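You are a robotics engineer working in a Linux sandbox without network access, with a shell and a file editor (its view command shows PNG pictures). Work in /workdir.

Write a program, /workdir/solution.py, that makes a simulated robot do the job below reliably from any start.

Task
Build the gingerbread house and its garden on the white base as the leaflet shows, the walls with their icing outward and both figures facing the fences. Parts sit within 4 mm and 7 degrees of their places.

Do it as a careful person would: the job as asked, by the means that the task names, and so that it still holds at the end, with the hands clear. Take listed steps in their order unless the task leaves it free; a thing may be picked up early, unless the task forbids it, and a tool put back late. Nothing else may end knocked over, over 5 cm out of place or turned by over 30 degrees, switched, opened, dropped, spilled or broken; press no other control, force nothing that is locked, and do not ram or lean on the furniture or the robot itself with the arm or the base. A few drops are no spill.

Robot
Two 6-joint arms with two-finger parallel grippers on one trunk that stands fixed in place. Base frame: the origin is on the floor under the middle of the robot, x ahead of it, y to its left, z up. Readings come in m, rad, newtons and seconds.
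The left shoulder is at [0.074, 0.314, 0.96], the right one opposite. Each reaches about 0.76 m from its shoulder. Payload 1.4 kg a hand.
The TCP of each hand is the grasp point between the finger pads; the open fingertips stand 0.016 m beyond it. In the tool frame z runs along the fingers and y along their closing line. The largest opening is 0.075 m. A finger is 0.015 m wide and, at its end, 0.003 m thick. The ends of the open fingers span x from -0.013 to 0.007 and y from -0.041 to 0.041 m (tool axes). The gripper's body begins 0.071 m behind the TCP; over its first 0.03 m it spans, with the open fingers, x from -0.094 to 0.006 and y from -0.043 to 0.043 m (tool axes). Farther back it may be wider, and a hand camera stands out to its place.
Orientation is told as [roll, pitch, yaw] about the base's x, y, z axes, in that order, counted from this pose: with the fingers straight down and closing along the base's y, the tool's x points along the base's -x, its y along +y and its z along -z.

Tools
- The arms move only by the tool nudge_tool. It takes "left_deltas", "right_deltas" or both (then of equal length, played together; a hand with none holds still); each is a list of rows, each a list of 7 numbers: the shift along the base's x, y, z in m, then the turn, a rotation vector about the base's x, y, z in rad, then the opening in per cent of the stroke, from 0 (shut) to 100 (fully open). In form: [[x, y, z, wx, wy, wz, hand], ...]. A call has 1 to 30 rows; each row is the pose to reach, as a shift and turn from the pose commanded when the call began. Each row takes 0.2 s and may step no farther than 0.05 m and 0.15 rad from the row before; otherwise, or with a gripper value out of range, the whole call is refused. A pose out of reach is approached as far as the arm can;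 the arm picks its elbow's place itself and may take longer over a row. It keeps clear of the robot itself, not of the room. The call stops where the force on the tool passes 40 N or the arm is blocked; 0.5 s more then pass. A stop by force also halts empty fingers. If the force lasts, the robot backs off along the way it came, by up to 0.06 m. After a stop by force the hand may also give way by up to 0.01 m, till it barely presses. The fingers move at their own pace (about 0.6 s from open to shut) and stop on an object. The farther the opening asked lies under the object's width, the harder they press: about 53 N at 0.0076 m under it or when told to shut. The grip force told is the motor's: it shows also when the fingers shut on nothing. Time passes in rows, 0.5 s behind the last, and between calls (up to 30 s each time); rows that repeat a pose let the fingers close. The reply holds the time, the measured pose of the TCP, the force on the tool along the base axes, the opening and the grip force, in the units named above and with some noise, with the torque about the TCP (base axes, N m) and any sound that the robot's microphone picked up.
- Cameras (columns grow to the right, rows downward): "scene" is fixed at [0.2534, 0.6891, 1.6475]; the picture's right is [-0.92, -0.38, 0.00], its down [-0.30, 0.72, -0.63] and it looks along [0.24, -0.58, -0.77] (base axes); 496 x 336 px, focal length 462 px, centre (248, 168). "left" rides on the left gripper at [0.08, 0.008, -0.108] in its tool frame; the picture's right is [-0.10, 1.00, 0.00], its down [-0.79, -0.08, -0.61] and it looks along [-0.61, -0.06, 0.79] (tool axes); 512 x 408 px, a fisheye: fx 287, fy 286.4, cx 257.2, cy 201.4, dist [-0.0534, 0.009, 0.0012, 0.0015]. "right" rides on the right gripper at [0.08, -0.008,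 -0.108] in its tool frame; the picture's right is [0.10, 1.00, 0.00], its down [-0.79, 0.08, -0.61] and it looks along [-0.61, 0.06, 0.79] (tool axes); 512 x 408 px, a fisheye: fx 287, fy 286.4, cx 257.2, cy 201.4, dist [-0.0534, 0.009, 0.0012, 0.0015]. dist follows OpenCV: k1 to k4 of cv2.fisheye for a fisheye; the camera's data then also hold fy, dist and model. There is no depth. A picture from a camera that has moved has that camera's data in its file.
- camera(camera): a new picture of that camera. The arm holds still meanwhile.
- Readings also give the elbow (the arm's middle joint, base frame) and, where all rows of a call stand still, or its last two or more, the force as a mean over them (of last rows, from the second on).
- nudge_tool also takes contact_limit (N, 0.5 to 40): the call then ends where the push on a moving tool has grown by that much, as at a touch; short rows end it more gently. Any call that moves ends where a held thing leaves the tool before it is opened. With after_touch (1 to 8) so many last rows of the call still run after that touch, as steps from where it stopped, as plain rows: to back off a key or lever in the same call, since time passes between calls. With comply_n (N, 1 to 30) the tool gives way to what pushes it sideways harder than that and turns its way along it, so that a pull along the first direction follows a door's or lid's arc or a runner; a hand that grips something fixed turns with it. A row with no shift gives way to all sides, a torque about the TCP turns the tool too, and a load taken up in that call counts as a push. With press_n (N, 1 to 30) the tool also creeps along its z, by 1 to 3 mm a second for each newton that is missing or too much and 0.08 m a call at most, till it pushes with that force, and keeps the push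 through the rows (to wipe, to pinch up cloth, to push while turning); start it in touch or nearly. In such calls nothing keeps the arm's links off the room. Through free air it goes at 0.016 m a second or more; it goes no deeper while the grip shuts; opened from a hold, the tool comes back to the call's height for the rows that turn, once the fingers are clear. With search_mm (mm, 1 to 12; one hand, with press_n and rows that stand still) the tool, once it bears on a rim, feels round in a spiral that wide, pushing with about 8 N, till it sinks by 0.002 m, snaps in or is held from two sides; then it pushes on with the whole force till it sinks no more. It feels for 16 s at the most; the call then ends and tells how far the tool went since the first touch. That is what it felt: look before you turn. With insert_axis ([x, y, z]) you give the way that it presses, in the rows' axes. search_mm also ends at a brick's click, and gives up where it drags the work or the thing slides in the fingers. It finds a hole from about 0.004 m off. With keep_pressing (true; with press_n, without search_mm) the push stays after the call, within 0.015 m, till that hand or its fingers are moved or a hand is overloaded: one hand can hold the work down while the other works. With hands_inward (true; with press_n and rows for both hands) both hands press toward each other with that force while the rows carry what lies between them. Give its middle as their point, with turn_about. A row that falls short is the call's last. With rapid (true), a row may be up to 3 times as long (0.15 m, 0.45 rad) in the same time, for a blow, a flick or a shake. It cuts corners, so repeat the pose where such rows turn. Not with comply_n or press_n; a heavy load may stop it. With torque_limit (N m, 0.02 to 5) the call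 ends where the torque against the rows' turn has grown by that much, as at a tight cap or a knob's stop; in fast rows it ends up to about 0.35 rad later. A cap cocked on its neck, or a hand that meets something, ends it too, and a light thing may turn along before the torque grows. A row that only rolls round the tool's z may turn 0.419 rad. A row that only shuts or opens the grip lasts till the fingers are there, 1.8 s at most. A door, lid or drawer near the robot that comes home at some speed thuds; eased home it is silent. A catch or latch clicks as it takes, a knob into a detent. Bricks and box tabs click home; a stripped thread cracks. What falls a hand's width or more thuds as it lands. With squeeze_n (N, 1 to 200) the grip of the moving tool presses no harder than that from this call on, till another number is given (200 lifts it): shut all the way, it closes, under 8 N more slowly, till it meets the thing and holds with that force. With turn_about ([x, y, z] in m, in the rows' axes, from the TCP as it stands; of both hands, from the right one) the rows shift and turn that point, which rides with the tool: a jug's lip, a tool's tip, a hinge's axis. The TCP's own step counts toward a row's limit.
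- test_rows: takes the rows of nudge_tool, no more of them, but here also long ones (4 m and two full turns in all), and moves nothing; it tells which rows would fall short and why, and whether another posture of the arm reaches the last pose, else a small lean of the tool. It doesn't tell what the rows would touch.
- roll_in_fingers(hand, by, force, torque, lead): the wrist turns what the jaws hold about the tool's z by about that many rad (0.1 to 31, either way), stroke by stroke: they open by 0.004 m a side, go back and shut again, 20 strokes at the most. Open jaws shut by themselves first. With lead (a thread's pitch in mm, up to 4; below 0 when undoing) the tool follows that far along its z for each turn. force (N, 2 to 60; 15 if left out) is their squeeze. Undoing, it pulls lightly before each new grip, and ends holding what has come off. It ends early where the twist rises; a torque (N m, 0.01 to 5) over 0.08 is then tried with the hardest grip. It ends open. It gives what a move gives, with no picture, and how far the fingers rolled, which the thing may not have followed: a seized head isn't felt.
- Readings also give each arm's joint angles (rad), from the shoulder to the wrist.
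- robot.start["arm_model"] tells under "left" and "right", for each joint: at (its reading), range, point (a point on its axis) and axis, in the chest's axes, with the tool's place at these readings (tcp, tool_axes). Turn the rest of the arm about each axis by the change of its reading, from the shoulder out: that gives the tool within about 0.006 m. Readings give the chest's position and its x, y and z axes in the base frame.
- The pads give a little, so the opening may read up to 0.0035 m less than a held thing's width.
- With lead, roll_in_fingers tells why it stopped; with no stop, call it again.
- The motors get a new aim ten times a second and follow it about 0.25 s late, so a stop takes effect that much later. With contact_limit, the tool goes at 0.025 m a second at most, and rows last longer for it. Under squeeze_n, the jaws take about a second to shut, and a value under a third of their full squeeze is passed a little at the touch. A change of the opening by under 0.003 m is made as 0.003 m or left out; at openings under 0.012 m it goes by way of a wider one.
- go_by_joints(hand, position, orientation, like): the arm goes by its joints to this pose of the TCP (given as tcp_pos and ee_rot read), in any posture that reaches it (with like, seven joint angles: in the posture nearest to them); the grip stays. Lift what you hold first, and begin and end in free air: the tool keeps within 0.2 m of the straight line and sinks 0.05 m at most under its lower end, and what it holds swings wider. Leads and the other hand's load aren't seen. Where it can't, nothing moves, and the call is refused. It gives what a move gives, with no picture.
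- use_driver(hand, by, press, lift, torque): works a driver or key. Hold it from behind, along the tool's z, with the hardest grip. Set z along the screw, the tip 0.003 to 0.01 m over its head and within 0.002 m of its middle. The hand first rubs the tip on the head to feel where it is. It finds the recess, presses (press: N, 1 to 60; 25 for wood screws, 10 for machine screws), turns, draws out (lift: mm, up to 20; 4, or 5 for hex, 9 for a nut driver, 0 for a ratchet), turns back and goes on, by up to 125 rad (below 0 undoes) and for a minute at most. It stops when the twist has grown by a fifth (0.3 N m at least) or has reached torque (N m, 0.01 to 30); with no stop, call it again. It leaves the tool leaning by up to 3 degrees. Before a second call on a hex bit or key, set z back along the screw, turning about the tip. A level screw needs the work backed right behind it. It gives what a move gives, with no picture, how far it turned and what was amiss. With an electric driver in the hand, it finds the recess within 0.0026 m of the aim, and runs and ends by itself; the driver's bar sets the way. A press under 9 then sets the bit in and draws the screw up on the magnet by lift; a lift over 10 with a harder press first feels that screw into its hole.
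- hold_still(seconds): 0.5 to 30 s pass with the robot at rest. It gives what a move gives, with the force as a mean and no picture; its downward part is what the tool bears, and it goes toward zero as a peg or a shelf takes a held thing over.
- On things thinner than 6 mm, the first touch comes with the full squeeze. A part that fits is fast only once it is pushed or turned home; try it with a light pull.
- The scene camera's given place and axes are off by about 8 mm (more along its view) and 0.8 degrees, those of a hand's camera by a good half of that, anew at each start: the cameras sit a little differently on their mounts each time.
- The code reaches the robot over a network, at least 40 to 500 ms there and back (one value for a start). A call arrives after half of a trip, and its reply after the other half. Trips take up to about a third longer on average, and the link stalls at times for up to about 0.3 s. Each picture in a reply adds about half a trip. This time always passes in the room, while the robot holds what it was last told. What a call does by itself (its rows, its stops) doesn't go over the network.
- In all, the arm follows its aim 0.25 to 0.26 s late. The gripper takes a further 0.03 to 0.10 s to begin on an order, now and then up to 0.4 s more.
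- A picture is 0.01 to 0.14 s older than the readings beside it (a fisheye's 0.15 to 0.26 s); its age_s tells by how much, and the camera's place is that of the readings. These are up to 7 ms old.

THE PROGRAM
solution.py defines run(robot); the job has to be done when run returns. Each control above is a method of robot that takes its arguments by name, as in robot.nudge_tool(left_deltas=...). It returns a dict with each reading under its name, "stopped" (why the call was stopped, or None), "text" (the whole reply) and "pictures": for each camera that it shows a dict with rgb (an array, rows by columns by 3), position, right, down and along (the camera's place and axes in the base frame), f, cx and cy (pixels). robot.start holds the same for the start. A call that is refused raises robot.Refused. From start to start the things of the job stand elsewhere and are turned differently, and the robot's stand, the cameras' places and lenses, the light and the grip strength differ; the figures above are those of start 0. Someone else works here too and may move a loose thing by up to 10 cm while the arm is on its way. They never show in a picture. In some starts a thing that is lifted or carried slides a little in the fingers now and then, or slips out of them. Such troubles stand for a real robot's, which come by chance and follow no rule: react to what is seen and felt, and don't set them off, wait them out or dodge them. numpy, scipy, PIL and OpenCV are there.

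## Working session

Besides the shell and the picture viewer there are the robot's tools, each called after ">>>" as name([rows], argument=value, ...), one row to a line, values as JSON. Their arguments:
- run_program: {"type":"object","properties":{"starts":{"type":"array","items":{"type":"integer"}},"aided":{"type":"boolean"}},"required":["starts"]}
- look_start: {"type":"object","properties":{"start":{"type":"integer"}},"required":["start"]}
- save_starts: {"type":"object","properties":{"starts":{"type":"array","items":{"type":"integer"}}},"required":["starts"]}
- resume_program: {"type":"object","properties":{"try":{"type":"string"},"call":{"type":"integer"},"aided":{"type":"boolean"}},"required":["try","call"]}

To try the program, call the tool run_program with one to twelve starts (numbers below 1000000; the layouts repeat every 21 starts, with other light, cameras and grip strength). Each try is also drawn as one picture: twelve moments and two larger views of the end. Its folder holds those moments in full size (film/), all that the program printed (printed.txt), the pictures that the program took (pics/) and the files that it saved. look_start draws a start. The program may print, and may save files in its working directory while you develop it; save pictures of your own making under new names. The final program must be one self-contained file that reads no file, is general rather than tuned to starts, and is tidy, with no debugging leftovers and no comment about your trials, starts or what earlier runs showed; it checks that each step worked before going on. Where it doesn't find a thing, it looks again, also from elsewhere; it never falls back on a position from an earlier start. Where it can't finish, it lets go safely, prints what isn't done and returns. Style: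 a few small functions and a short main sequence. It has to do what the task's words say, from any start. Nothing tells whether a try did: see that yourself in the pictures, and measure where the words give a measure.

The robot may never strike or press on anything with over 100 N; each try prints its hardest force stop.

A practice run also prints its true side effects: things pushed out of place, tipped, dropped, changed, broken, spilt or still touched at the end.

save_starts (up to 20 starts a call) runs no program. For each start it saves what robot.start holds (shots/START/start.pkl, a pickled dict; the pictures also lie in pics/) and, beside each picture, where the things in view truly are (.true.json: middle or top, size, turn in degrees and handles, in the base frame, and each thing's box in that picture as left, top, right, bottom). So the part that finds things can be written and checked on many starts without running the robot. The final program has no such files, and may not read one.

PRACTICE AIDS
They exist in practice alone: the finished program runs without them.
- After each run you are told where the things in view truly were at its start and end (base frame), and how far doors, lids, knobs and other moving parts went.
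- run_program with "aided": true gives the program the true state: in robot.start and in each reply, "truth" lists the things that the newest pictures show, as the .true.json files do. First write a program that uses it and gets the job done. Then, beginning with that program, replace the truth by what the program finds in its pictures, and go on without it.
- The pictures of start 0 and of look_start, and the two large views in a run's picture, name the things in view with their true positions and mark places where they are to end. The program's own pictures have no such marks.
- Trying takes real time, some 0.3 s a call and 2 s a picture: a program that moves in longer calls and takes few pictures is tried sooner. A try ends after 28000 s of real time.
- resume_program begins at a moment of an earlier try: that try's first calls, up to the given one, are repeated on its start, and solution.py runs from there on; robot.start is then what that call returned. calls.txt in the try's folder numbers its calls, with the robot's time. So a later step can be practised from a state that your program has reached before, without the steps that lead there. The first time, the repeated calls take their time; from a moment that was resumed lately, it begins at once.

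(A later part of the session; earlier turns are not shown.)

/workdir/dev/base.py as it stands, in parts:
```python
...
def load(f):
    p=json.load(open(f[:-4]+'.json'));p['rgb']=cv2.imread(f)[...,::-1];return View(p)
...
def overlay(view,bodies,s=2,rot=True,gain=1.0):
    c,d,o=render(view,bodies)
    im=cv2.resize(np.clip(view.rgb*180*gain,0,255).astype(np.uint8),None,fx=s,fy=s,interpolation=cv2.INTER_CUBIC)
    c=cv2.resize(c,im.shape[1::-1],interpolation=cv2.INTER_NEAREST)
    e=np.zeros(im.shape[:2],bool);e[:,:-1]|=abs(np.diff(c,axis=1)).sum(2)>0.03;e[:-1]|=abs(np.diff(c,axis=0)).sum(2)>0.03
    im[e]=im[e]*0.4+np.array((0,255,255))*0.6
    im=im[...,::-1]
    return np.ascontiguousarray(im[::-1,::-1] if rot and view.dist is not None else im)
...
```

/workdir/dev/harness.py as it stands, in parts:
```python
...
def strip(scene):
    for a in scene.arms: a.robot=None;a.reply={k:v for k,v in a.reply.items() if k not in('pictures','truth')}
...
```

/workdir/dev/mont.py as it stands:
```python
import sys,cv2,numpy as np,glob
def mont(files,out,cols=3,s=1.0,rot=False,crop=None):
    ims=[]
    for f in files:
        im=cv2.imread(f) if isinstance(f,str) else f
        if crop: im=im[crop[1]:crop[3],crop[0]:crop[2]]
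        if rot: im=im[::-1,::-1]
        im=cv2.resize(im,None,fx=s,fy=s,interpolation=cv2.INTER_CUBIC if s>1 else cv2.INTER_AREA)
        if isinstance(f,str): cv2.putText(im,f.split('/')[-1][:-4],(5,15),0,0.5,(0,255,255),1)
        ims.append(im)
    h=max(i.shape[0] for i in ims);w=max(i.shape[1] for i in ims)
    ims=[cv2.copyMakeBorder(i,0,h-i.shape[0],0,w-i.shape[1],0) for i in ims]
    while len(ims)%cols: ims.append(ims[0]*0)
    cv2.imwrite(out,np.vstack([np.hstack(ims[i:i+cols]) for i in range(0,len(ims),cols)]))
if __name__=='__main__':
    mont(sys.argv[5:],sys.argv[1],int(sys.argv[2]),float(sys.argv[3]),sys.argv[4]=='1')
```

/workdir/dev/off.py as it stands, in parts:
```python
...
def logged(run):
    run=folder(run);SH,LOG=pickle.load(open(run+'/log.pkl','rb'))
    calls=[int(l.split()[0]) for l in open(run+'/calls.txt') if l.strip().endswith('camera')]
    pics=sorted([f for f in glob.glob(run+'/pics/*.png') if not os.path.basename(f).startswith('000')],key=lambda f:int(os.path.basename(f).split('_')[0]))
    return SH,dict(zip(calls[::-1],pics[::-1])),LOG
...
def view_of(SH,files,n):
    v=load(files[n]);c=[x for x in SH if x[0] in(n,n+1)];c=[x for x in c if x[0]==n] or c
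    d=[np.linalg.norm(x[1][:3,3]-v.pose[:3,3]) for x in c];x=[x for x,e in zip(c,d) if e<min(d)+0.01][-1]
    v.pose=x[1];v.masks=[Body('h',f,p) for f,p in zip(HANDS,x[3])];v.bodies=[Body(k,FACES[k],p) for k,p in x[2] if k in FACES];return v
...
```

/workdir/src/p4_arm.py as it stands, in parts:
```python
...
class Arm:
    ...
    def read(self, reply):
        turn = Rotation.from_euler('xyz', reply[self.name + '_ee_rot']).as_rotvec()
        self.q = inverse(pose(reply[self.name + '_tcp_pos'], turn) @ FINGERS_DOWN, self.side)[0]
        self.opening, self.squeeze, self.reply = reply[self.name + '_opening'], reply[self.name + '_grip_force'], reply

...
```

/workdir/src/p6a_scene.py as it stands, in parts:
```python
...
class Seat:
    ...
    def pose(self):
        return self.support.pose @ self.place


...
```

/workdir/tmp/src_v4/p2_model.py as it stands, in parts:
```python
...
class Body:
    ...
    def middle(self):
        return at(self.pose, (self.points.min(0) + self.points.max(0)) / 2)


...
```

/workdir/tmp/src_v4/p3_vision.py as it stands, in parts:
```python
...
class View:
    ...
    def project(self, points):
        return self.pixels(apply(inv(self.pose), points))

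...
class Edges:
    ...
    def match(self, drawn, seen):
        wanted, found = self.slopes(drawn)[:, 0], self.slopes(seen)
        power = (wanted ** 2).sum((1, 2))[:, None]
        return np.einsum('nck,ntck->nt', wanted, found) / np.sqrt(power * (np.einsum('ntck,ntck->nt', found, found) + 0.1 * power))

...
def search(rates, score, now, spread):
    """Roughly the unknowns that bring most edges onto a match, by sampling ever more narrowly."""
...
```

```bash
cd /workdir; cat src/p3_vision.py; cat dev/off.py; cat tmp/h1.py
```

```text
# ---------------------------------------------------------------- pictures, and fitting shapes to them

FINE = 2
PIVOT = np.array([0.5, 0, 0.85])
TONE = np.array([[1 / 3, 1 / 3, 1 / 3], [.8, -.8, 0], [.4, .4, -.8]], np.float32)


class View:
    """A picture with its lens and its pose (x right, y down, z ahead)."""

    def __init__(self, picture):
        self.pose = pose(picture['position'], Rotation.from_matrix(np.c_[picture['right'], picture['down'], picture['along']]).as_rotvec())
        self.focal = np.array([picture['f'], picture.get('fy', picture['f'])])
        self.centre = np.array([picture['cx'], picture['cy']])
        self.dist = picture.get('dist')
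        self.rgb = np.asarray(picture['rgb'], np.float32) / 180
        self.size = np.array(self.rgb.shape[1::-1])
        self.masks, self.grid = [], None

    def bent(self, angle):
        return np.tan(np.minimum(angle, 1.5)) if self.dist is None else angle * np.polyval([*self.dist[::-1], 1], angle ** 2)

    def pixels(self, points):
        """Where points, given in the camera's own frame, show in the picture."""
        off = np.hypot(points[..., :1], points[..., 1:2]) + 1e-12
        return points[..., :2] / off * self.bent(np.arctan2(off, points[..., 2:])) * self.focal + self.centre

    def project(self, points):
        return self.pixels(apply(inv(self.pose), points))

    def sight(self, pixels):
        """Unit rays through pixels, in the camera's own frame."""
        flat = (np.asarray(pixels) - self.centre) / self.focal
        angles = np.linspace(0, 1.5, 3000)
        angle = np.interp(np.linalg.norm(flat, axis=-1, keepdims=True), self.bent(angles), angles)
        return np.concatenate([unit(flat) * np.sin(angle), np.cos(angle)], -1)

    def rays(self):
        if self.grid is None:
            self.grid = self.sight(np.dstack(np.meshgrid(*[(np.arange(n * FINE) + 0.5) / FINE - 0.5 for n in self.size]))).astype(np.float32)
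        return self.grid


def render(view, bodies):
    """The colour, the distance and the number of the body (-1 for none) at each sub-pixel."""
    rays = view.rays()
    depth, shown = np.full(rays.shape[:2], 3, np.float32), np.zeros(rays.shape[:2], np.int32)
    colours, owners = [(0, 0, 0.3)], [-1]
    for number, body in enumerate(bodies):
        local = inv(view.pose) @ body.pose
        points = apply(local, body.points)
        dots = np.clip((view.pixels(points) + 0.5) * FINE - 0.5, -9000, 9000)
        end = 0
        for face in body.faces:
            start, ends = end, end + np.cumsum([len(loop) for loop in face.loops])
            end = ends[-1]
            normal = (local[:3, :3] @ face.normal).astype(np.float32)
            offset = float(normal @ points[start])
            x0, y0 = np.maximum(dots[start:end].min(0), 0).astype(int)
            x1, y1 = np.minimum(dots[start:end].max(0) + 2, view.size * FINE).astype(int)
            if offset > -1e-5 or x1 <= x0 or y1 <= y0 or points[start:end, 2].max() < 0:
                continue
            mask = np.zeros((y1 - y0, x1 - x0), np.uint8)
            for a, b in zip([start, *ends], ends):
                cv2.fillPoly(mask, [np.round((dots[a:b] - (x0, y0)) * 16).astype(np.int32)], int(a == start), shift=4)
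            distance = offset / np.minimum(rays[y0:y1, x0:x1] @ normal, -1e-6)
            distance = np.minimum(distance, np.linalg.norm(points[start:end], axis=1).max())
            nearer = (mask > 0) & (distance < depth[y0:y1, x0:x1])
            np.copyto(depth[y0:y1, x0:x1], distance, where=nearer)
            np.copyto(shown[y0:y1, x0:x1], len(colours), where=nearer)
            colours.append(face.colour * (0.65 + 0.35 * body.pose[2, :3] @ face.normal))
            owners.append(number)
    return np.array(colours, np.float32)[shown], depth, np.array(owners, np.int16)[shown]


def showing(bodies, eye, target):
    """How many dots of the first body would show in a small picture taken from the eye toward the target."""
    along = unit(target - eye)
    right = unit(np.cross(along, X + 0.3 * Y))
    view = View(dict(position=eye, right=right, down=np.cross(along, right), along=along, f=70, cx=24, cy=24, rgb=np.zeros((48, 48, 3))))
    return (render(view, bodies)[2] == 0).sum()


def sample(image, pixels):
    pixels = pixels.astype(np.float32)
    return cv2.remap(image, pixels[..., 0], pixels[..., 1], cv2.INTER_LINEAR, borderMode=cv2.BORDER_REPLICATE)


def tones(rgb):
    """Colours as brightness and two hues, such that shade counts little."""
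    total = rgb.sum(-1, keepdims=True) + 0.06
    return np.concatenate([0.14 * np.log(total), rgb @ TONE[1:].T / total], -1)


def balanced(seen, drawn, usable):
    """The picture with the brightness and the colour cast of the drawing."""
    return seen / np.maximum(np.median(seen[usable] / drawn[usable], 0), 0.1) if usable.sum() > 300 else seen


class Edges:
    """Points on the edges that the bodies should show in a view, and how well the picture matches at each shift across them."""
    STEP, HALF, CELL = 0.5, 6, 4

    def __init__(self, view, bodies, masks, reach):
        colour, depth, owner = render(view, bodies + masks)
        drawn = cv2.GaussianBlur(cv2.resize(colour, tuple(view.size), interpolation=cv2.INTER_AREA) @ TONE.T, (0, 0), 0.8)
        hidden = cv2.dilate((owner[::FINE, ::FINE] >= len(bodies)).astype(np.uint8), np.ones((11, 11))) > 0
        seen = cv2.GaussianBlur(balanced(view.rgb, colour[::FINE, ::FINE], (owner[::FINE, ::FINE] >= 0) & ~hidden), (0, 0), 0.5)
        pixels, across = self.strongest(drawn, hidden)
        sides = np.clip(np.round((pixels[:, None] + across[:, None] * [[1.5], [-1.5]] + 0.5) * FINE - 0.5), 0, view.size * FINE - 1).astype(int)
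        nearer, owners = depth[sides[..., 1], sides[..., 0]].argmin(1), owner[sides[..., 1], sides[..., 0]]
        x, y = sides[np.arange(len(sides)), nearer].T
        keep = (owner[y, x] >= 0) & (owner[y, x] < len(bodies))
        pixels, across, x, y, outer = pixels[keep], (across * (2 * nearer - 1)[:, None])[keep], x[keep], y[keep], owners.min(1)[keep] < 0
        self.view, self.owner, self.pixels, self.across = view, owner[y, x], pixels, across
        self.points = apply(view.pose, view.rays()[y, x] * depth[y, x, None])
        moved = view.project(self.points + 1e-4 * np.eye(3)[:, None]) - view.project(self.points)
        self.slope = (moved * across).sum(-1).T / 1e-4
        if len(x):
            seen = self.profiles(seen, self.HALF + round(reach / self.STEP))
            self.score = self.match(self.profiles(drawn, self.HALF), seen @ TONE.T)
            self.score[outer] = self.match_outline(colour[y, x][outer], seen[outer])

    def strongest(self, drawn, hidden):
        """The strongest straight edge in each cell of the drawing, and the direction across it."""
        gx, gy = cv2.Sobel(drawn, -1, 1, 0), cv2.Sobel(drawn, -1, 0, 1)
        xx, xy, yy = (gx * gx).sum(-1), (gx * gy).sum(-1), (gy * gy).sum(-1)
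        power = np.where((np.hypot(xx - yy, 2 * xy) > 0.85 * (xx + yy)) & ~hidden, xx + yy, 0)
        power = cv2.copyMakeBorder(power[4:-4, 4:-4], 4, 4, 4, 4, cv2.BORDER_CONSTANT)
        ridge = np.where(power >= 0.7 * cv2.dilate(xx + yy, np.ones((3, 3))), power, 0)
        rows, columns = np.array(ridge.shape) // self.CELL
        cells = ridge[:rows * self.CELL, :columns * self.CELL].reshape(rows, self.CELL, columns, self.CELL).swapaxes(1, 2).reshape(rows, columns, -1)
        row, column = np.nonzero(cells.max(-1) > 0.12)
        down, right = np.divmod(cells.argmax(-1)[row, column], self.CELL)
        x, y = column * self.CELL + right, row * self.CELL + down
        angle = 0.5 * np.arctan2(2 * xy[y, x], (xx - yy)[y, x])
        return np.c_[x, y], np.c_[np.cos(angle), np.sin(angle)]

    def profiles(self, image, half):
        """Colours along lines across the edges, from their nearer side outward."""
        return sample(image, self.pixels[:, None] + self.across[:, None] * (np.arange(-half, half + 1) * self.STEP)[:, None])

    def slopes(self, profiles):
        return np.lib.stride_tricks.sliding_window_view(np.diff(profiles, axis=1), 2 * self.HALF, 1)

    def match(self, drawn, seen):
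        wanted, found = self.slopes(drawn)[:, 0], self.slopes(seen)
        power = (wanted ** 2).sum((1, 2))[:, None]
        return np.einsum('nck,ntck->nt', wanted, found) / np.sqrt(power * (np.einsum('ntck,ntck->nt', found, found) + 0.1 * power))

    def match_outline(self, colours, seen):
        """Before an unknown background any step will do that leads away from the body's hue, or to something much brighter."""
        step, found = unit(np.exp(-0.5 * ((np.arange(2 * self.HALF) - self.HALF + 0.5) / 2) ** 2)), self.slopes(seen @ TONE.T)
        sharp = np.linalg.norm(found @ step, axis=-1) / np.sqrt(np.einsum('ntck,ntck->nt', found, found) + 6e-4)
        off = np.linalg.norm(np.maximum(tones(seen) - tones(colours)[:, None] - (0.04, 0, 0), (0, -9, -9)), axis=-1)
        inner, outer = off[:, 2:2 - 2 * self.HALF], off[:, 2 * self.HALF - 2:-2]
        return sharp * np.clip((outer - inner) / 0.06, 0, 1) * np.clip(1.8 - inner / 0.14, 0, 1)


def twist(motion):
    """The rigid motion (shift, turn) about the pivot."""
    return pose(PIVOT + motion[..., :3], motion[..., 3:]) @ pose(-PIVOT)


def motion_of(t):
    return np.concatenate([at(t, PIVOT) - PIVOT, rotvec(t)], -1)


def loose(things, frame, shifts, turns):
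    """A freedom: the things may move together by about so many mm along and degrees about the frame's axes."""
    sizes = np.r_[np.broadcast_to(shifts, 3) * MM, np.broadcast_to(turns, 3) * DEG]
    steps = np.diag(sizes)[sizes > 0] * 1e-3
    return dict.fromkeys(things, motion_of(frame @ pose(steps[:, :3], steps[:, 3:]) @ inv(frame)).T * 1e3)


def search(rates, score, now, spread):
    """Roughly the unknowns that bring most edges onto a match, by sampling ever more narrowly."""
    luck, middle = np.random.default_rng(0), score.shape[1] // 2
    some = luck.permutation(len(score))[:500]
    rates, reward = rates[some] / Edges.STEP, np.maximum(score[some], 0) ** 3
    mean, cover = now, np.eye(len(now)) * spread ** 2
    for blur in middle * np.geomspace(0.12, 1.2 / middle, 12):
        soft = np.pad(gaussian_filter1d(reward, blur, 1), ((0, 0), (1, 1)), constant_values=reward.mean())
        trials = np.vstack([mean, luck.multivariate_normal(mean, cover, 600, method='cholesky')])
        shifts = np.clip((trials - now) @ rates.T + middle + 1.5, 0, soft.shape[1] - 1).astype(int)
        merit = soft[np.arange(len(some)), shifts].sum(1) - 0.1 * (trials ** 2).sum(1)
        best = trials[np.argsort(-merit)[:40]]
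        cover = 0.25 * cover + 0.75 * (best - mean).T @ (best - mean) / len(best)
        mean = best[:15].mean(0)
    return mean


def settle(rates, score, now, guess):
    """Least squares on the nearest matches; gives the unknowns, their covariance and which edges agree."""
    shifts, rows = (np.arange(score.shape[1]) - score.shape[1] // 2) * Edges.STEP, np.arange(len(score))
    for width in (3, 2, 1.5, 1, 1, 0.8):
        expected = rates @ (guess - now)
        k = np.clip((score - 0.15 * ((shifts - expected[:, None]) / width) ** 2).argmax(1), 1, len(shifts) - 2)
        for _ in range(2):
            k = np.clip(k + np.argmax([score[rows, k + d] for d in (-1, 0, 1)], 0) - 1, 1, len(shifts) - 2)
        before, peak, after = (score[rows, k + d] for d in (-1, 0, 1))
        found = shifts[k] + Edges.STEP * np.clip((after - before) / np.maximum(4 * peak - 2 * before - 2 * after, 1e-6), -1, 1)
        weight = np.clip((peak - 0.4) / 0.4, 0, 1) / (1 + ((found - expected) / width) ** 2) ** 2 / 1.5 ** 2
        cover = np.linalg.inv(np.eye(len(now)) + rates.T * weight @ rates)
        guess = cover @ (rates.T * weight @ (found + rates @ now))
    return guess, cover, (peak > 0.55) & (abs(found - rates @ (guess - now)) < 1.3)


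def fit(views, bodies, masks, freedoms, reaches=(14, 4)):
    """Moves views and bodies till the drawing matches the pictures; masks only hide things.

    A freedom maps things to their motions, one column for each unknown of unit spread.
    Gives each freedom's unknowns with their covariance, and for each body how many edge points agree, of how many.
    """
    ends = np.cumsum([0] + [next(iter(freedom.values())).shape[1] for freedom in freedoms])
    basis = collections.defaultdict(lambda: np.zeros((6, ends[-1])))
    for freedom, a, b in zip(freedoms, ends, ends[1:]):
        for thing, motions in freedom.items():
            basis[thing][:, a:b] = motions
    now = np.zeros(ends[-1])
    for reach in reaches:
        edges = [e for e in (Edges(view, bodies, masks + view.masks, reach) for view in views) if len(e.owner)]
        if not edges:
            raise Trouble('nothing of the kit is in view')
        rates = np.vstack([np.einsum('ni,nik->nk', np.c_[e.slope, np.cross(e.points - PIVOT, e.slope)],
                                     np.array([basis[body] for body in bodies])[e.owner] - basis[e.view]) for e in edges])
        score, owner = np.vstack([e.score for e in edges]), np.concatenate([e.owner for e in edges])
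        guess = search(rates, score, now, reach / reaches[0]) if reach > 5 else now
        guess, cover, agree = settle(rates, score, now, guess)
        for thing, motions in basis.items():
            thing.pose = twist(motions @ (guess - now)) @ thing.pose
        now = guess
    return ([(now[a:b], cover[a:b, a:b]) for a, b in zip(ends, ends[1:])],
            {body: np.array([agree[owner == i].sum(), (owner == i).sum()]) for i, body in enumerate(bodies)})


# ---------------------------------------------------------------- finding things by their colours

class Chart:
    """A view's colours, and how badly the known things explain each of its pixels; with none known, all is taken for table."""

    def __init__(self, view, known):
        drawn, _, owner = (layer[::FINE, ::FINE] for layer in render(view, known + view.masks))
        hidden = cv2.dilate((owner >= len(known)).astype(np.uint8), np.ones((13, 13)))
        hidden[np.linalg.norm(np.dstack(np.meshgrid(*map(np.arange, view.size))) - view.centre, axis=-1) > 290] = 1
        hidden[[0, -1]] = hidden[:, [0, -1]] = 1
        self.view, self.clear = view, hidden == 0
        self.tones = tones(cv2.GaussianBlur(balanced(view.rgb, drawn, (owner >= 0) & self.clear), (0, 0), 1.5))
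        self.unexplained = np.where(owner < 0, 0.3, self.misfit(cv2.GaussianBlur(drawn, (0, 0), 1.5))) if known else self.misfit(np.array(WOOD))

    def misfit(self, colour):
        return np.minimum(np.linalg.norm(self.tones - tones(colour), axis=-1) / 0.2, 1)

    def gain(self, colour, points):
        """How much better the colour would explain the picture at these points."""
        return sample(((self.unexplained - self.misfit(colour)) * self.clear).astype(np.float32), self.view.project(points))


def floor_plan(middle, reach, cell):
    """A level grid round a place; its rows run toward -y."""
    steps = np.arange(-round(reach / cell), round(reach / cell) + 1) * cell
    return middle + np.dstack(np.broadcast_arrays(steps, -steps[:, None], 0))


def scan(charts, faces, rests, grid):
    """For each way to rest, the area in m^2 that a thing would newly explain at each point of the grid, judged by its upper faces.

    What it would explain just round itself counts against a point, as that tells of something larger.
    """
    cell, gains = grid[0, 1, 0] - grid[0, 0, 0], {}
    cells = int(np.linalg.norm(outline_points(faces), axis=1).max() / cell) + 5
    above = View(dict(position=2 * Z, right=X, down=-Y, along=-Z, f=2 / cell, cx=cells, cy=cells, rgb=np.zeros((2 * cells + 1,) * 2 + (3,))))
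    palette = np.unique([face.colour for face in faces], axis=0)
    for rest in rests:
        drawn, depth, owner = render(above, [Body('', faces, rest)])
        heights, kinds = 2 - depth * above.rays()[..., 2], np.linalg.norm(drawn[..., None, :] - palette, axis=-1).argmin(-1)
        layers = []
        for kind in np.unique(kinds[owner >= 0]):
            shape = (owner >= 0) & (kinds == kind)
            key = kind, round(np.median(heights[shape]) / MM)
            if key not in gains:
                gains[key] = sum(chart.gain(palette[kind], grid + Z * key[1] * MM) for chart in charts)
            layers.append((gains[key], shape))
        ring = cv2.dilate((owner >= 0).astype(np.uint8), np.ones((2 * round(7 * MM * FINE / cell) + 1,) * 2)) & (owner < 0)
        layers.append((-0.6 * np.maximum(max(layers, key=lambda layer: layer[1].sum())[0], 0), ring))
        yield cell ** 2 * sum(cv2.filter2D(gain, -1, cv2.resize(shape.astype(np.float32), tuple(above.size), interpolation=cv2.INTER_AREA),
                                           borderType=cv2.BORDER_CONSTANT) for gain, shape in layers)


def peaks(areas, grid, count):
    """The highest local peaks of a scan, each with its point of the grid."""
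    rows, columns = np.nonzero(areas == cv2.dilate(areas, np.ones((15, 15))))
    return leaders(zip(areas[rows, columns], grid[rows, columns]), count)


def leaders(scored, count=1):
    """Of (score, ...) tuples, those that score highest."""
    return sorted(scored, key=lambda item: -item[0])[:count]
# offline helpers: scene from a checkpoint, placed views from the log
exec(open('/workdir/dev/base.py').read())
FACES=dict(SHAPES,board=BOARD,base=BASE,table=TABLE)
class Un(pickle.Unpickler):
    def persistent_load(s,p): return None if p=='spy' else globals()[p[1:]] if p[0]=='c' else FACES[p[1:]]
def folder(run): return glob.glob('/workdir/runs/'+run.replace('_','_start'))[0]
def scene_of(run,n=None):
    fs=sorted(glob.glob(folder(run)+'/ck_*.pkl'),key=lambda f:int(f.split('_')[-1][:-4]));f=fs[0] if n is None else [x for x in fs if int(x.split('_')[-1][:-4])<=n][-1]
    S=Un(open(f,'rb')).load()
    for b in S.parts+[S.board,S.base]: b.points=outline_points(b.faces);b.mishaps=0;b.foot=b.points[b.points[:,2]<1*MM]
    return S
def logged(run):
    run=folder(run);SH,LOG=pickle.load(open(run+'/log.pkl','rb'))
    calls=[int(l.split()[0]) for l in open(run+'/calls.txt') if l.strip().endswith('camera')]
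    pics=sorted([f for f in glob.glob(run+'/pics/*.png') if not os.path.basename(f).startswith('000')],key=lambda f:int(os.path.basename(f).split('_')[0]))
    return SH,dict(zip(calls[::-1],pics[::-1])),LOG
HANDS=[PALM]+FINGERS+[PALM]+FINGERS+[CAMERA]+[CUBE]*8
def view_of(SH,files,n):
    v=load(files[n]);c=[x for x in SH if x[0] in(n,n+1)];c=[x for x in c if x[0]==n] or c
    d=[np.linalg.norm(x[1][:3,3]-v.pose[:3,3]) for x in c];x=[x for x,e in zip(c,d) if e<min(d)+0.01][-1]
    v.pose=x[1];v.masks=[Body('h',f,p) for f,p in zip(HANDS,x[3])];v.bodies=[Body(k,FACES[k],p) for k,p in x[2] if k in FACES];return v
def note(tag,t=None,part=None): print('  ',tag,'' if t is None else '%s %s'%(t[:3,3]*1e3,rotvec(t)/DEG))
def scene_at(run,n):
    class R: pass
    r=R();r.start=pickle.load(open('/workdir/shots/0/start.pkl','rb'));S=Scene(r);SH,files,LOG=logged(run);x=[x for x in SH if x[0]<=n][-1]
    for b,(k,p) in zip([S.board,S.base]+S.parts,x[2]): b.pose=p
    return S,SH,files
# offline: swing search and routes
exec(open('/workdir/dev/off.py').read())
def say(*a): print(*a)
for run,n,ns,k in(('040_243',145,(162,163),0),('040_246',184,(206,207),2)):
    S=scene_of(run,n);SH,files,LOG=logged(run);V=[view_of(SH,files,m) for m in ns]
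    x=[x for x in SH if x[0]==ns[1]][0]
    for b,(kk,p) in zip([S.board,S.base]+S.parts,x[2]): b.pose=p
    arm=S.arms[0];T=V[0].masks[0].pose;part=min(S.parts,key=lambda p:np.linalg.norm(p.middle-T[:3,3]))
    class A: pass
    a=A();a.part=part;a.tool=T;a.squeeze=4;a.hold=inv(T)@part.pose;a.share=1;a.grip0=inv(a.hold)
    S.look=lambda *arms:V
    t=time.time();check_hold(S,[a]);print(part.name,time.time()-t)
```

```bash
cd /workdir; ls runs/042_start254/pics | head; ls runs/042_start254/pics | wc -l; nproc; free -g | head -2; python3 - <<'E'
import json,glob
f=sorted(glob.glob('/workdir/shots/0/*.true.json')+glob.glob('/workdir/shots/0/pics/*.true.json'))[0]
print(json.dumps(json.load(open(f)))[:900])
E
grep -h -E "hold " runs/042_*/out.txt | wc -l; cat dev/base.py
```

```text
000_left.json
000_left.png
000_right.json
000_right.png
000_scene.json
000_scene.png
005_left.json
005_left.png
008_right.json
008_right.png
516
2
               total        used        free      shared  buff/cache   available
Mem:               3           0           3           0           0           3
{"time_s": 0.0, "things": [{"name": "gingerbread gable", "centre": [0.685, 0.295, 0.807], "size": [0.143, 0.007, 0.11], "yaw": -90.0, "tilt": 0, "foot_top_z": [0.752, 0.862], "box": [190, 298, 215, 322]}, {"name": "gingerbread wall", "centre": [0.575, 0.295, 0.784], "size": [0.091, 0.007, 0.064], "yaw": -90.0, "tilt": 0, "foot_top_z": [0.752, 0.816]}, {"name": "gingerbread roof panel", "centre": [0.555, -0.172, 0.764], "size": [0.076, 0.13, 0.024], "yaw": 96.0, "tilt": 0, "foot_top_z": [0.752, 0.776], "box": [7, 241, 46, 277]}, {"name": "gingerbread figure", "centre": [0.46, 0.337, 0.787], "size": [0.05, 0.007, 0.07], "yaw": -90.0, "tilt": 0, "foot_top_z": [0.752, 0.822]}, {"name": "wafer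 fence", "centre": [0.43, 0.105, 0.772], "size": [0.066, 0.007, 0.04], "yaw": -90.0, "tilt": 0, "foot_top_z": [0.752, 0.792], "box": [50, 224, 79, 241]}, {"name": "gingerbread gable", "centre": [0.63, 0.
543
import sys,pickle,json,glob,os,time
for f in [os.path.basename(f)[:-3] for f in sorted(glob.glob("/workdir/src/p*.py"))]: exec(compile(open(f'/workdir/src/{f}.py').read().replace('        self.colour = np.array(colour, np.float32)','        self.colour = np.array(colour, np.float32);self.corners=[corners,*holes]'),f,'exec'))
sys.path.insert(0,'/workdir/dev')
from mont import mont
np.set_printoptions(precision=1,suppress=True,linewidth=200)
def toolof(r,n): return pose(r[n+'_tcp_pos'],Rotation.from_euler('xyz',r[n+'_ee_rot']).as_rotvec())@FINGERS_DOWN
ORG={0:(.61,.05),1:(.51,-.1),2:(.46,-.1),3:(.56,-.05),4:(.56,-.05),5:(.61,0),6:(.46,-.05),7:(.46,-.05),8:(.56,0),9:(.61,-.1),10:(.56,-.05),11:(.46,0),12:(.56,-.05),13:(.61,.05),14:(.51,0),15:(.51,.1),16:(.61,0),17:(.56,0),18:(.51,-.05),19:(.51,-.1)}
MOUNT={'left':pose(np.array([79.9,7.7,-106.75])*MM,np.array([-496.7,-547.4,1601.8])*MM),'right':pose(np.array([79.9,-7.2,-106.7])*MM,np.array([-533.8,-483.7,1415.2])*MM)}
def load(f):
    p=json.load(open(f[:-4]+'.json'));p['rgb']=cv2.imread(f)[...,::-1];return View(p)
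def kit(start):
    K=pose((*ORG[start%21],0.752))
    return [Body('board',BOARD,K),Body('base',BASE,K)]+[Body(k,SHAPES[k],K@pose((x*MM,y*MM,0))) for k,x,y in RACKED]
def overlay(view,bodies,s=2,rot=True,gain=1.0):
    c,d,o=render(view,bodies)
    im=cv2.resize(np.clip(view.rgb*180*gain,0,255).astype(np.uint8),None,fx=s,fy=s,interpolation=cv2.INTER_CUBIC)
    c=cv2.resize(c,im.shape[1::-1],interpolation=cv2.INTER_NEAREST)
    e=np.zeros(im.shape[:2],bool);e[:,:-1]|=abs(np.diff(c,axis=1)).sum(2)>0.03;e[:-1]|=abs(np.diff(c,axis=0)).sum(2)>0.03
    im[e]=im[e]*0.4+np.array((0,255,255))*0.6
    im=im[...,::-1]
    return np.ascontiguousarray(im[::-1,::-1] if rot and view.dist is not None else im)
def rect(view,o,a,b,ra,rb,res,step=10):
    A,B=np.meshgrid(np.arange(ra[0],ra[1],res),np.arange(rb[0],rb[1],res))
    P=np.array(o)+(A[...,None]*np.array(a)+B[...,None]*np.array(b))*MM
    uv=view.project(P.reshape(-1,3)).reshape(*A.shape,2).astype(np.float32)
    im=np.clip(cv2.remap(view.rgb*180,uv[...,0],uv[...,1],cv2.INTER_CUBIC),0,255).astype(np.uint8)[...,::-1].copy();ov=im.copy()
    for v in np.arange(np.ceil(ra[0]/step)*step,ra[1],step):
        x=int(round((v-ra[0])/res));cv2.line(ov,(x,0),(x,im.shape[0]),(255,255,0),1);cv2.putText(im,'%d'%v,(x+2,12),0,0.38,(255,255,255),1)
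    for v in np.arange(np.ceil(rb[0]/step)*step,rb[1],step):
        y=int(round((v-rb[0])/res));cv2.line(ov,(0,y),(im.shape[1],y),(255,255,0),1);cv2.putText(im,'%d'%v,(2,y-2),0,0.38,(255,255,255),1)
    return cv2.addWeighted(im,0.75,ov,0.25,0)
def scatter(x,y,c=None,size=(300,220),title=''):
    im=np.full((size[1],size[0],3),255,np.uint8);x=np.array(x,float);y=np.array(y,float)
    x0,x1,y0,y1=x.min(),x.max()+1e-9,y.min(),y.max()+1e-9
    for i in range(len(x)):
        cv2.circle(im,(int(15+(x[i]-x0)/(x1-x0)*(size[0]-30)),int(size[1]-20-(y[i]-y0)/(y1-y0)*(size[1]-40))),3,(0,0,255) if c is not None and c[i]>0 else (255,0,0),-1)
    cv2.putText(im,'%s y %.1f..%.1f'%(title,y0,y1),(4,12),0,0.42,(0,0,0),1);cv2.putText(im,'x %.2f..%.2f'%(x0,x1),(4,size[1]-4),0,0.42,(0,0,0),1);cv2.rectangle(im,(0,0),(size[0]-1,size[1]-1),(0,0,0))
    return im
```

```bash
cd /workdir; cat > dev/herr.py <<'E'
# errors of the hold estimates (against the bias seen at the placed part), by kind and share
import sys,glob,re,numpy as np,collections
np.set_printoptions(precision=1,suppress=True,linewidth=200)
R=[]
vec=lambda s:np.array(s.split(),float)
for f in sorted(sum((glob.glob('/workdir/runs/%s_*/out.txt'%r) for r in sys.argv[1].split(',')),[])):
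    cur=[];kind=None
    for l in open(f):
        m=re.match(r'\[(\d+)\] ([a-z ]+) \[.*\] ([lr]) c',l)
        if m: kind=m[2];cur=[];arm=m[3];to=l.split('to ')[-1].strip()
        m=re.match(r'\[(\d+)\]\s+hold ([\d. ]+) [\d.]+ N \[(.*?)\] \[(.*?)\] \| est-true \[(.*?)\] yaw (\S+) tilt (\d+)/(\d+)',l)
        if m: cur.append((int(m[1]),vec(m[2]),vec(m[3]),vec(m[4]),vec(m[5]),int(m[7])-int(m[8])))
        m=re.match(r'\[(\d+)\]\s+placed (\S+) .*est-true \[(.*?)\]',l)
        if m and float(m[2])>.5:
            b=vec(m[3])*(1,1,0)
            for i,c in enumerate(cur): R.append((kind,f.split('/')[-2],c[0],i,c[1],c[4]-b,c[5],c[2],c[3],arm,to))
            cur=[]
for k in sorted({r[0] for r in R}):
    r=[x for x in R if x[0]==k];e=np.array([np.linalg.norm(x[5]) for x in r]);s=np.array([x[4][0] for x in r]);t=np.abs([x[6] for x in r])
    print('%-13s n %3d share %s err p50/90/max %s tilt p90/max %s'%(k,len(r),np.percentile(s,[5,25,50])*100,np.percentile(e,[50,90,100]),np.percentile(t,[90,100])))
if len(sys.argv)>2:
    for x in R:
        if re.search(sys.argv[2],x[0]) and (np.linalg.norm(x[5])>float(sys.argv[3]) or abs(x[6])>3): print(x[0],x[1],x[2],x[3],x[4]*100,'err',x[5],x[6],'hold',x[7],x[8],x[9],x[10])
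E
python3 dev/herr.py 040,042 . 2.8 | cut -c1-170
```

```text
chimney       n  96 share [38.8 48.8 63. ] err p50/90/max [1.2 2.6 3.8] tilt p90/max [ 4. 10.]
fence         n  66 share [35.8 47.2 54. ] err p50/90/max [1.8 7.2 8.4] tilt p90/max [1. 2.]
figure        n 100 share [56. 64. 68.] err p50/90/max [0.8 1.5 1.9] tilt p90/max [1. 3.]
forked tree   n  86 share [58.7 66.  71. ] err p50/90/max [1.3 1.9 5.1] tilt p90/max [1. 5.]
gable         n 230 share [43.8 60.  71. ] err p50/90/max [1.  1.9 3. ] tilt p90/max [1. 2.]
pointed tree  n  68 share [52.4 66.5 74. ] err p50/90/max [1.3 1.8 2.3] tilt p90/max [1. 2.]
roof          n 166 share [66. 75. 81.] err p50/90/max [1.  1.6 2.6] tilt p90/max [1. 1.]
stick         n  56 share [70.8 75.  77. ] err p50/90/max [1.  1.5 2.6] tilt p90/max [1. 2.]
wall          n 193 share [33. 46. 55.] err p50/90/max [1.2 2.9 6.5] tilt p90/max [1. 2.]
chimney 040_start231 72 1 [62.] err [-1.5  0.2  0.8] 4 hold [-0.  -0.8 -5. ] [-5.7 -0.  -0. ] r [ -68. -296.]
chimney 040_start231 76 2 [61.] err [-1.6  1.2  0.7] -5 hold [-0.  -1.6 -4.9] [-6.8 -0.1 -0.1] r [ -68. -296.]
wall 040_start231 282 1 [36. 51.] err [-2.3 -0.1  1.7] 0 hold [-0.5 -3.1  0.5] [-0.2 -0.   0.9] l [35. 44.]
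wall 040_start231 292 3 [39. 46.] err [-3.2  0.8  1.9] 0 hold [-1.1 -4.3  0.7] [-1.  -0.1  0.6] l [35. 44.]
wall 040_start232 183 1 [40. 51.] err [-0.2 -0.9  6.4] 2 hold [1.2 1.7 6.2] [ 1.9  0.1 -0.6] l [-90. 245.]
wall 040_start232 188 2 [41. 50.] err [-1.2 -1.4  6.1] 1 hold [2.1 2.2 6.4] [ 0.4 -0.3 -1. ] l [-90. 245.]
fence 040_start232 563 0 [57. 57.] err [-2.   5.1 -0.1] 0 hold [ 0.7  2.4 -0.4] [-0.5  0.1  0.4] r [-90. -52.]
fence 040_start232 567 1 [60.] err [-2.5  6.1 -0.6] 0 hold [ 0.7  3.3 -1. ] [-0.1  0.1  0.4] r [-90. -52.]
fence 040_start232 570 2 [58.] err [-1.9  6.4 -0.8] 0 hold [ 0.6  3.7 -1.5] [0.  0.2 0.4] r [-90. -52.]
fence 040_start232 574 3 [39. 47.] err [-1.8  6.5 -1.6] -1 hold [ 0.8  4.  -0.6] [-0.4  0.3  0.4] r [-90. -52.]
chimney 040_start233 331 1 [66.] err [ 0.9 -3.3 -1.3] -5 hold [ 0.7 -1.8  6.1] [-4.2 -0.1  0.1] r [   2. -215.]
fence 040_start233 834 0 [54. 57.] err [ 4.5 -5.9  0.2] 1 hold [-0.4 -0.4  0. ] [-0.6 -0.1 -0.1] r [-90. -52.]
fence 040_start233 838 1 [54.] err [ 3.7 -5.9  0. ] -1 hold [-0.5 -0.1 -0.1] [-0.3  0.   0. ] r [-90. -52.]
fence 040_start233 842 2 [43. 54.] err [ 5.7 -6.1 -0.7] 0 hold [ 0.6 -1.3  0.3] [-1.7 -0.8 -0.1] r [-90. -52.]
wall 040_start240 275 5 [31. 60.] err [ 1.  -1.1  5.8] 1 hold [-0.1 -4.  10.7] [-5.7  0.1 -0.1] r [ 35. -44.]
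wall 040_start240 282 6 [23. 53.] err [-2.6 -1.1  1.1] -1 hold [-0.5 -1.3  4.6] [-3.8  0.3  0. ] r [ 35. -44.]
wall 040_start240 291 8 [44. 54.] err [-2.6 -1.2  1.5] -1 hold [-0.5 -1.   4.7] [-3.6  0.2  0.1] r [ 35. -44.]
fence 040_start240 672 0 [68. 70.] err [ 4.  -5.3  0.2] 0 hold [0.  1.3 0.3] [-0.4 -0.   0. ] r [-90. -52.]
fence 040_start240 676 1 [57.] err [ 4.8 -5.6 -0.4] 0 hold [-0.1  1.4  0. ] [-0.  -0.   0.1] r [-90. -52.]
fence 040_start240 679 2 [47.] err [ 5.7 -4.9 -0.5] 0 hold [-1.3  1.1 -0.9] [-0.2 -0.   0.5] r [-90. -52.]
chimney 040_start241 64 0 [60. 67.] err [-1.  -0.1  0.6] 4 hold [-0.3  0.6  2.3] [ 0.1 -4.1 -0.1] r [ -68. -272.]
chimney 040_start241 69 1 [51.] err [-1.8 -0.3  1.4] -4 hold [-0.2  0.7  2.3] [ 0.2 -4.4 -0.1] r [ -68. -272.]
gable 040_start241 236 2 [66.] err [ 2.7 -0.3 -1.3] 1 hold [-1.1 -4.1  2.1] [-2.2  1.1  0. ] l [84.  0.]
wall 040_start247 275 6 [33. 46.] err [0.9 0.9 4.1] 2 hold [-1.3  5.8  5.4] [ 8.8  0.2 -0.1] l [35. 44.]
forked tree 040_start247 668 0 [47. 50.] err [-3.5  3.5  1.4] -5 hold [ -1.  -14.9  11.8] [-13.    1.9   0.4] r [-90. -52.]
fence 040_start249 535 1 [55.] err [-1.9  2.1 -0.3] -1 hold [-0.5 -0.1  0.7] [-0.1  0.5  1.6] r [-90. -52.]
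fence 040_start250 584 0 [49. 47.] err [-3.6  4.7  0.1] 1 hold [ 0.2  0.7 -1.5] [-0.4 -0.   0.1] r [-90. -52.]
fence 040_start250 588 1 [58.] err [-3.1  5.2 -0.1] 1 hold [ 0.2  0.3 -1.3] [-0.7  0.1  0.1] r [-90. -52.]
fence 040_start250 591 2 [54.] err [-3.4  5.  -0.5] -1 hold [ 0.2  0.9 -1.9] [-0.6  0.2  0.1] r [-90. -52.]
fence 040_start250 594 3 [41. 49.] err [-2.5  5.3 -1.2] -1 hold [ 0.7  0.9 -1.6] [-1.1  0.2  0.2] r [-90. -52.]
wall 042_start254 351 3 [56.] err [-1.6  0.3  2.3] 0 hold [ 1.7 26.1  3.3] [20.3 -0.5  1.2] r [  52. -208.]
chimney 042_start254 518 0 [63. 76.] err [ 1.7 -3.3 -0.8] -4 hold [ 0.1 -1.   4. ] [-3.3 -0.   0.1] r [   2. -207.]
chimney 042_start254 522 1 [67.] err [ 1.7 -3.2 -0.5] -4 hold [ 0.3 -1.1  4.6] [-3.7 -0.1  0.1] r [   2. -207.]
fence 042_start254 771 0 [62. 59.] err [ 5.3 -5.7  0.9] 1 hold [-0.1  0.3  0.7] [-1.1  0.1  0. ] r [-90. -52.]
fence 042_start254 775 1 [46. 52.] err [ 5.3 -5.3  0.4] 0 hold [-0.3  0.6  0.5] [-0.7  0.1  0. ] r [-90. -52.]
fence 042_start254 778 2 [38. 43.] err [ 5.2 -5.8 -0.1] -1 hold [-0.1  0.2  0.5] [-1.2  0.1  0.1] r [-90. -52.]
chimney 042_start256 304 1 [36. 42.] err [-2.4  1.2 -2.4] 0 hold [-0.1 -0.3 -2.8] [ 0.   0.5 -0. ] r [35.  0.]
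chimney 042_start256 310 2 [34. 48.] err [-1.1  1.6 -2.5] 8 hold [ 1.5 -0.4 -2.3] [ 0.2 -8.   0. ] r [35.  0.]
chimney 042_start256 314 3 [43. 48.] err [-0.5  1.  -2.8] -8 hold [ 1.1 -0.3 -2.5] [ 0.2 -8.   0. ] r [35.  0.]
fence 042_start256 546 0 [63. 63.] err [-3.4  4.  -0.2] 0 hold [-0.3 -0.6  1. ] [-0.3  0.  -0.1] r [-90. -52.]
fence 042_start256 550 1 [47. 49.] err [-3.8  4.2  0. ] 1 hold [-0.2 -0.7  1.1] [-0.4  0.1 -0.1] r [-90. -52.]
fence 042_start256 554 2 [50.] err [-3.3  4.   0. ] 1 hold [-0.2 -0.5  0.7] [-0.4  0.3 -0.1] r [-90. -52.]
wall 042_start267 223 1 [46.] err [-5.7  0.6 -0.2] 0 hold [-1.2 -2.4 -3.6] [2.2 0.2 0. ] l [35. 44.]
wall 042_start267 230 2 [49.] err [-3.3  0.1  0.9] -1 hold [-1.6 -4.9 -3.3] [-1.5  0.3  0.1] l [35. 44.]
wall 042_start267 236 3 [47.] err [-4.1 -0.1  1.1] 1 hold [-2.1 -6.1 -3.3] [-3.4  0.7  0.1] l [35. 44.]
wall 042_start267 243 4 [42. 43.] err [-3.5  0.6 -0.1] -1 hold [-2.1 -8.8 -3.7] [-5.   0.8 -0. ] l [35. 44.]
wall 042_start267 249 5 [44. 48.] err [-3.5  0.4 -0.2] 0 hold [ -2.2 -11.8  -2.9] [-8.   0.9 -0. ] l [35. 44.]
wall 042_start267 255 6 [49.] err [-4.6  0.1  0.3] 0 hold [ -2.6 -15.1  -2.1] [-10.9   1.2  -0. ] l [35. 44.]
wall 042_start267 261 7 [47.] err [-3.3  1.  -0.5] -1 hold [ -2.8 -16.4  -1.9] [-12.2   1.3  -0.1] l [35. 44.]
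wall 042_start267 265 8 [36. 44.] err [-3.3  0.2 -0.1] 1 hold [ -2.9 -16.6   0.4] [-12.4   1.3  -0.2] l [35. 44.]
fence 042_start268 648 0 [53. 48.] err [ 2.1 -4.1  0.4] -1 hold [ 0.1  1.6 -0.9] [-0.5 -0.1 -0.1] r [-90. -52.]
fence 042_start268 653 1 [30. 33.] err [ 3.2 -3.6 -1. ] 0 hold [ 0.1  1.8 -1.5] [-0.4 -0.1 -0.1] r [-90. -52.]
fence 042_start268 657 2 [35. 29.] err [ 2.4 -4.9 -2.4] -1 hold [ 0.2  2.5 -3. ] [-0.3 -0.2 -0.1] r [-90. -52.]
fence 042_start268 661 3 [30. 29.] err [ 2.9 -4.9 -1.4] 0 hold [ 0.3  2.1 -2. ] [-0.5 -0.2 -0. ] r [-90. -52.]
wall 042_start269 201 1 [33. 31.] err [-2.8  0.3  0.5] -1 hold [-0.  -2.4  0.1] [ 0.2 -0.   0.1] l [35. 44.]
wall 042_start269 213 3 [40. 45.] err [-3.3  0.1  0.7] 0 hold [-0.  -3.6  0.4] [-0.5 -0.1  0.3] l [35. 44.]
wall 042_start269 219 4 [39. 38.] err [-3.7  0.   0.6] -1 hold [-0.1 -4.1  0.6] [-0.3 -0.1  0.3] l [35. 44.]
wall 042_start269 222 5 [49.] err [-4.1  0.   0.8] 0 hold [-0.2 -4.3  1. ] [-0.8 -0.1  0.4] l [35. 44.]
chimney 042_start269 332 0 [37. 51.] err [ 1.1 -0.3 -1.6] 4 hold [-0.8  0.8 -1.9] [ 0.2  4.  -0.1] r [35.  0.]
chimney 042_start269 341 2 [32. 46.] err [-0.8  0.  -2.7] 0 hold [-4.2  1.  -2.8] [ 0.5  8.6 -0.6] r [35.  0.]
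chimney 042_start269 344 3 [45. 42.] err [-0.1 -0.7 -2.5] -9 hold [-4.1  1.  -2.6] [ 0.5  8.4 -0.6] r [35.  0.]
chimney 042_start269 378 0 [65.] err [-0.3  0.4  1. ] -9 hold [ 3.1  0.9 -3.4] [ 0.1 -9.6 -0. ] r [ -20. -128.]
chimney 042_start269 382 1 [51. 45.] err [1.  0.7 3.2] -8 hold [ 1.5  0.9 -1. ] [-0.  -6.8  0. ] r [ -20. -128.]
chimney 042_start269 385 2 [47.] err [0.3 0.9 0.6] -6 hold [ 2.1  0.9 -3.4] [-0.1 -8.9 -0. ] r [ -20. -128.]
chimney 042_start269 391 3 [49.] err [0.6 1.5 0.7] -10 hold [ 2.2  0.9 -3.5] [-0.1 -8.8 -0. ] r [ -20. -128.]
forked tree 042_start269 477 1 [70.] err [-2.1  1.   1.6] -1 hold [-0.7 -0.8  3.4] [ 0.4  0.1 -0.1] r [  40. -114.]
wall 042_start271 218 1 [56.] err [ 2.1  1.6 -1.4] 2 hold [-0.9 -4.5 -1. ] [-2.4  0.   0.3] r [ 35. -44.]
wall 042_start271 225 2 [52.] err [ 2.2  1.6 -0.7] -2 hold [-1.2 -4.9 -0.7] [-2.4  0.2  0.2] r [ 35. -44.]
```

```bash
cd /workdir; cat > dev/ov.py <<'E'
# usage: ov.py run:kind:n,n ... ; zoomed raw + overlay round a part at given picture calls
exec(open('/workdir/dev/off.py').read())
ims=[]
for a in sys.argv[1:]:
    run,kind,ns=a.split(':');SH,files,LOG=logged(run)
    for n in map(int,ns.split(',')):
        v=view_of(SH,files,n);c=[b for b in v.bodies if kind in b.name];b=min(c,key=lambda b:np.linalg.norm(b.middle-v.masks[0].pose[:3,3]))
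        s=5;o=overlay(v,v.bodies+v.masks,s,False);r=overlay(v,[],s,False);u=(v.project(b.middle[None])[0]*s).astype(int);h=int(sys.argv[0] and 200)
        for im in r,o:
            im=cv2.copyMakeBorder(im,h,h,h,h,0)[u[1]:u[1]+2*h,u[0]:u[0]+2*h];im=np.ascontiguousarray(im[::-1,::-1]);cv2.putText(im,'%s %d'%(run[-3:],n),(5,20),0,.7,(0,255,255),2);ims.append(im)
mont(ims,'/workdir/tmp/ov.png',4)
E
python3 dev/ov.py 042_256:chimney:299,300,303,304 042_269:chimney:337,338
```

```text
(no output)
```

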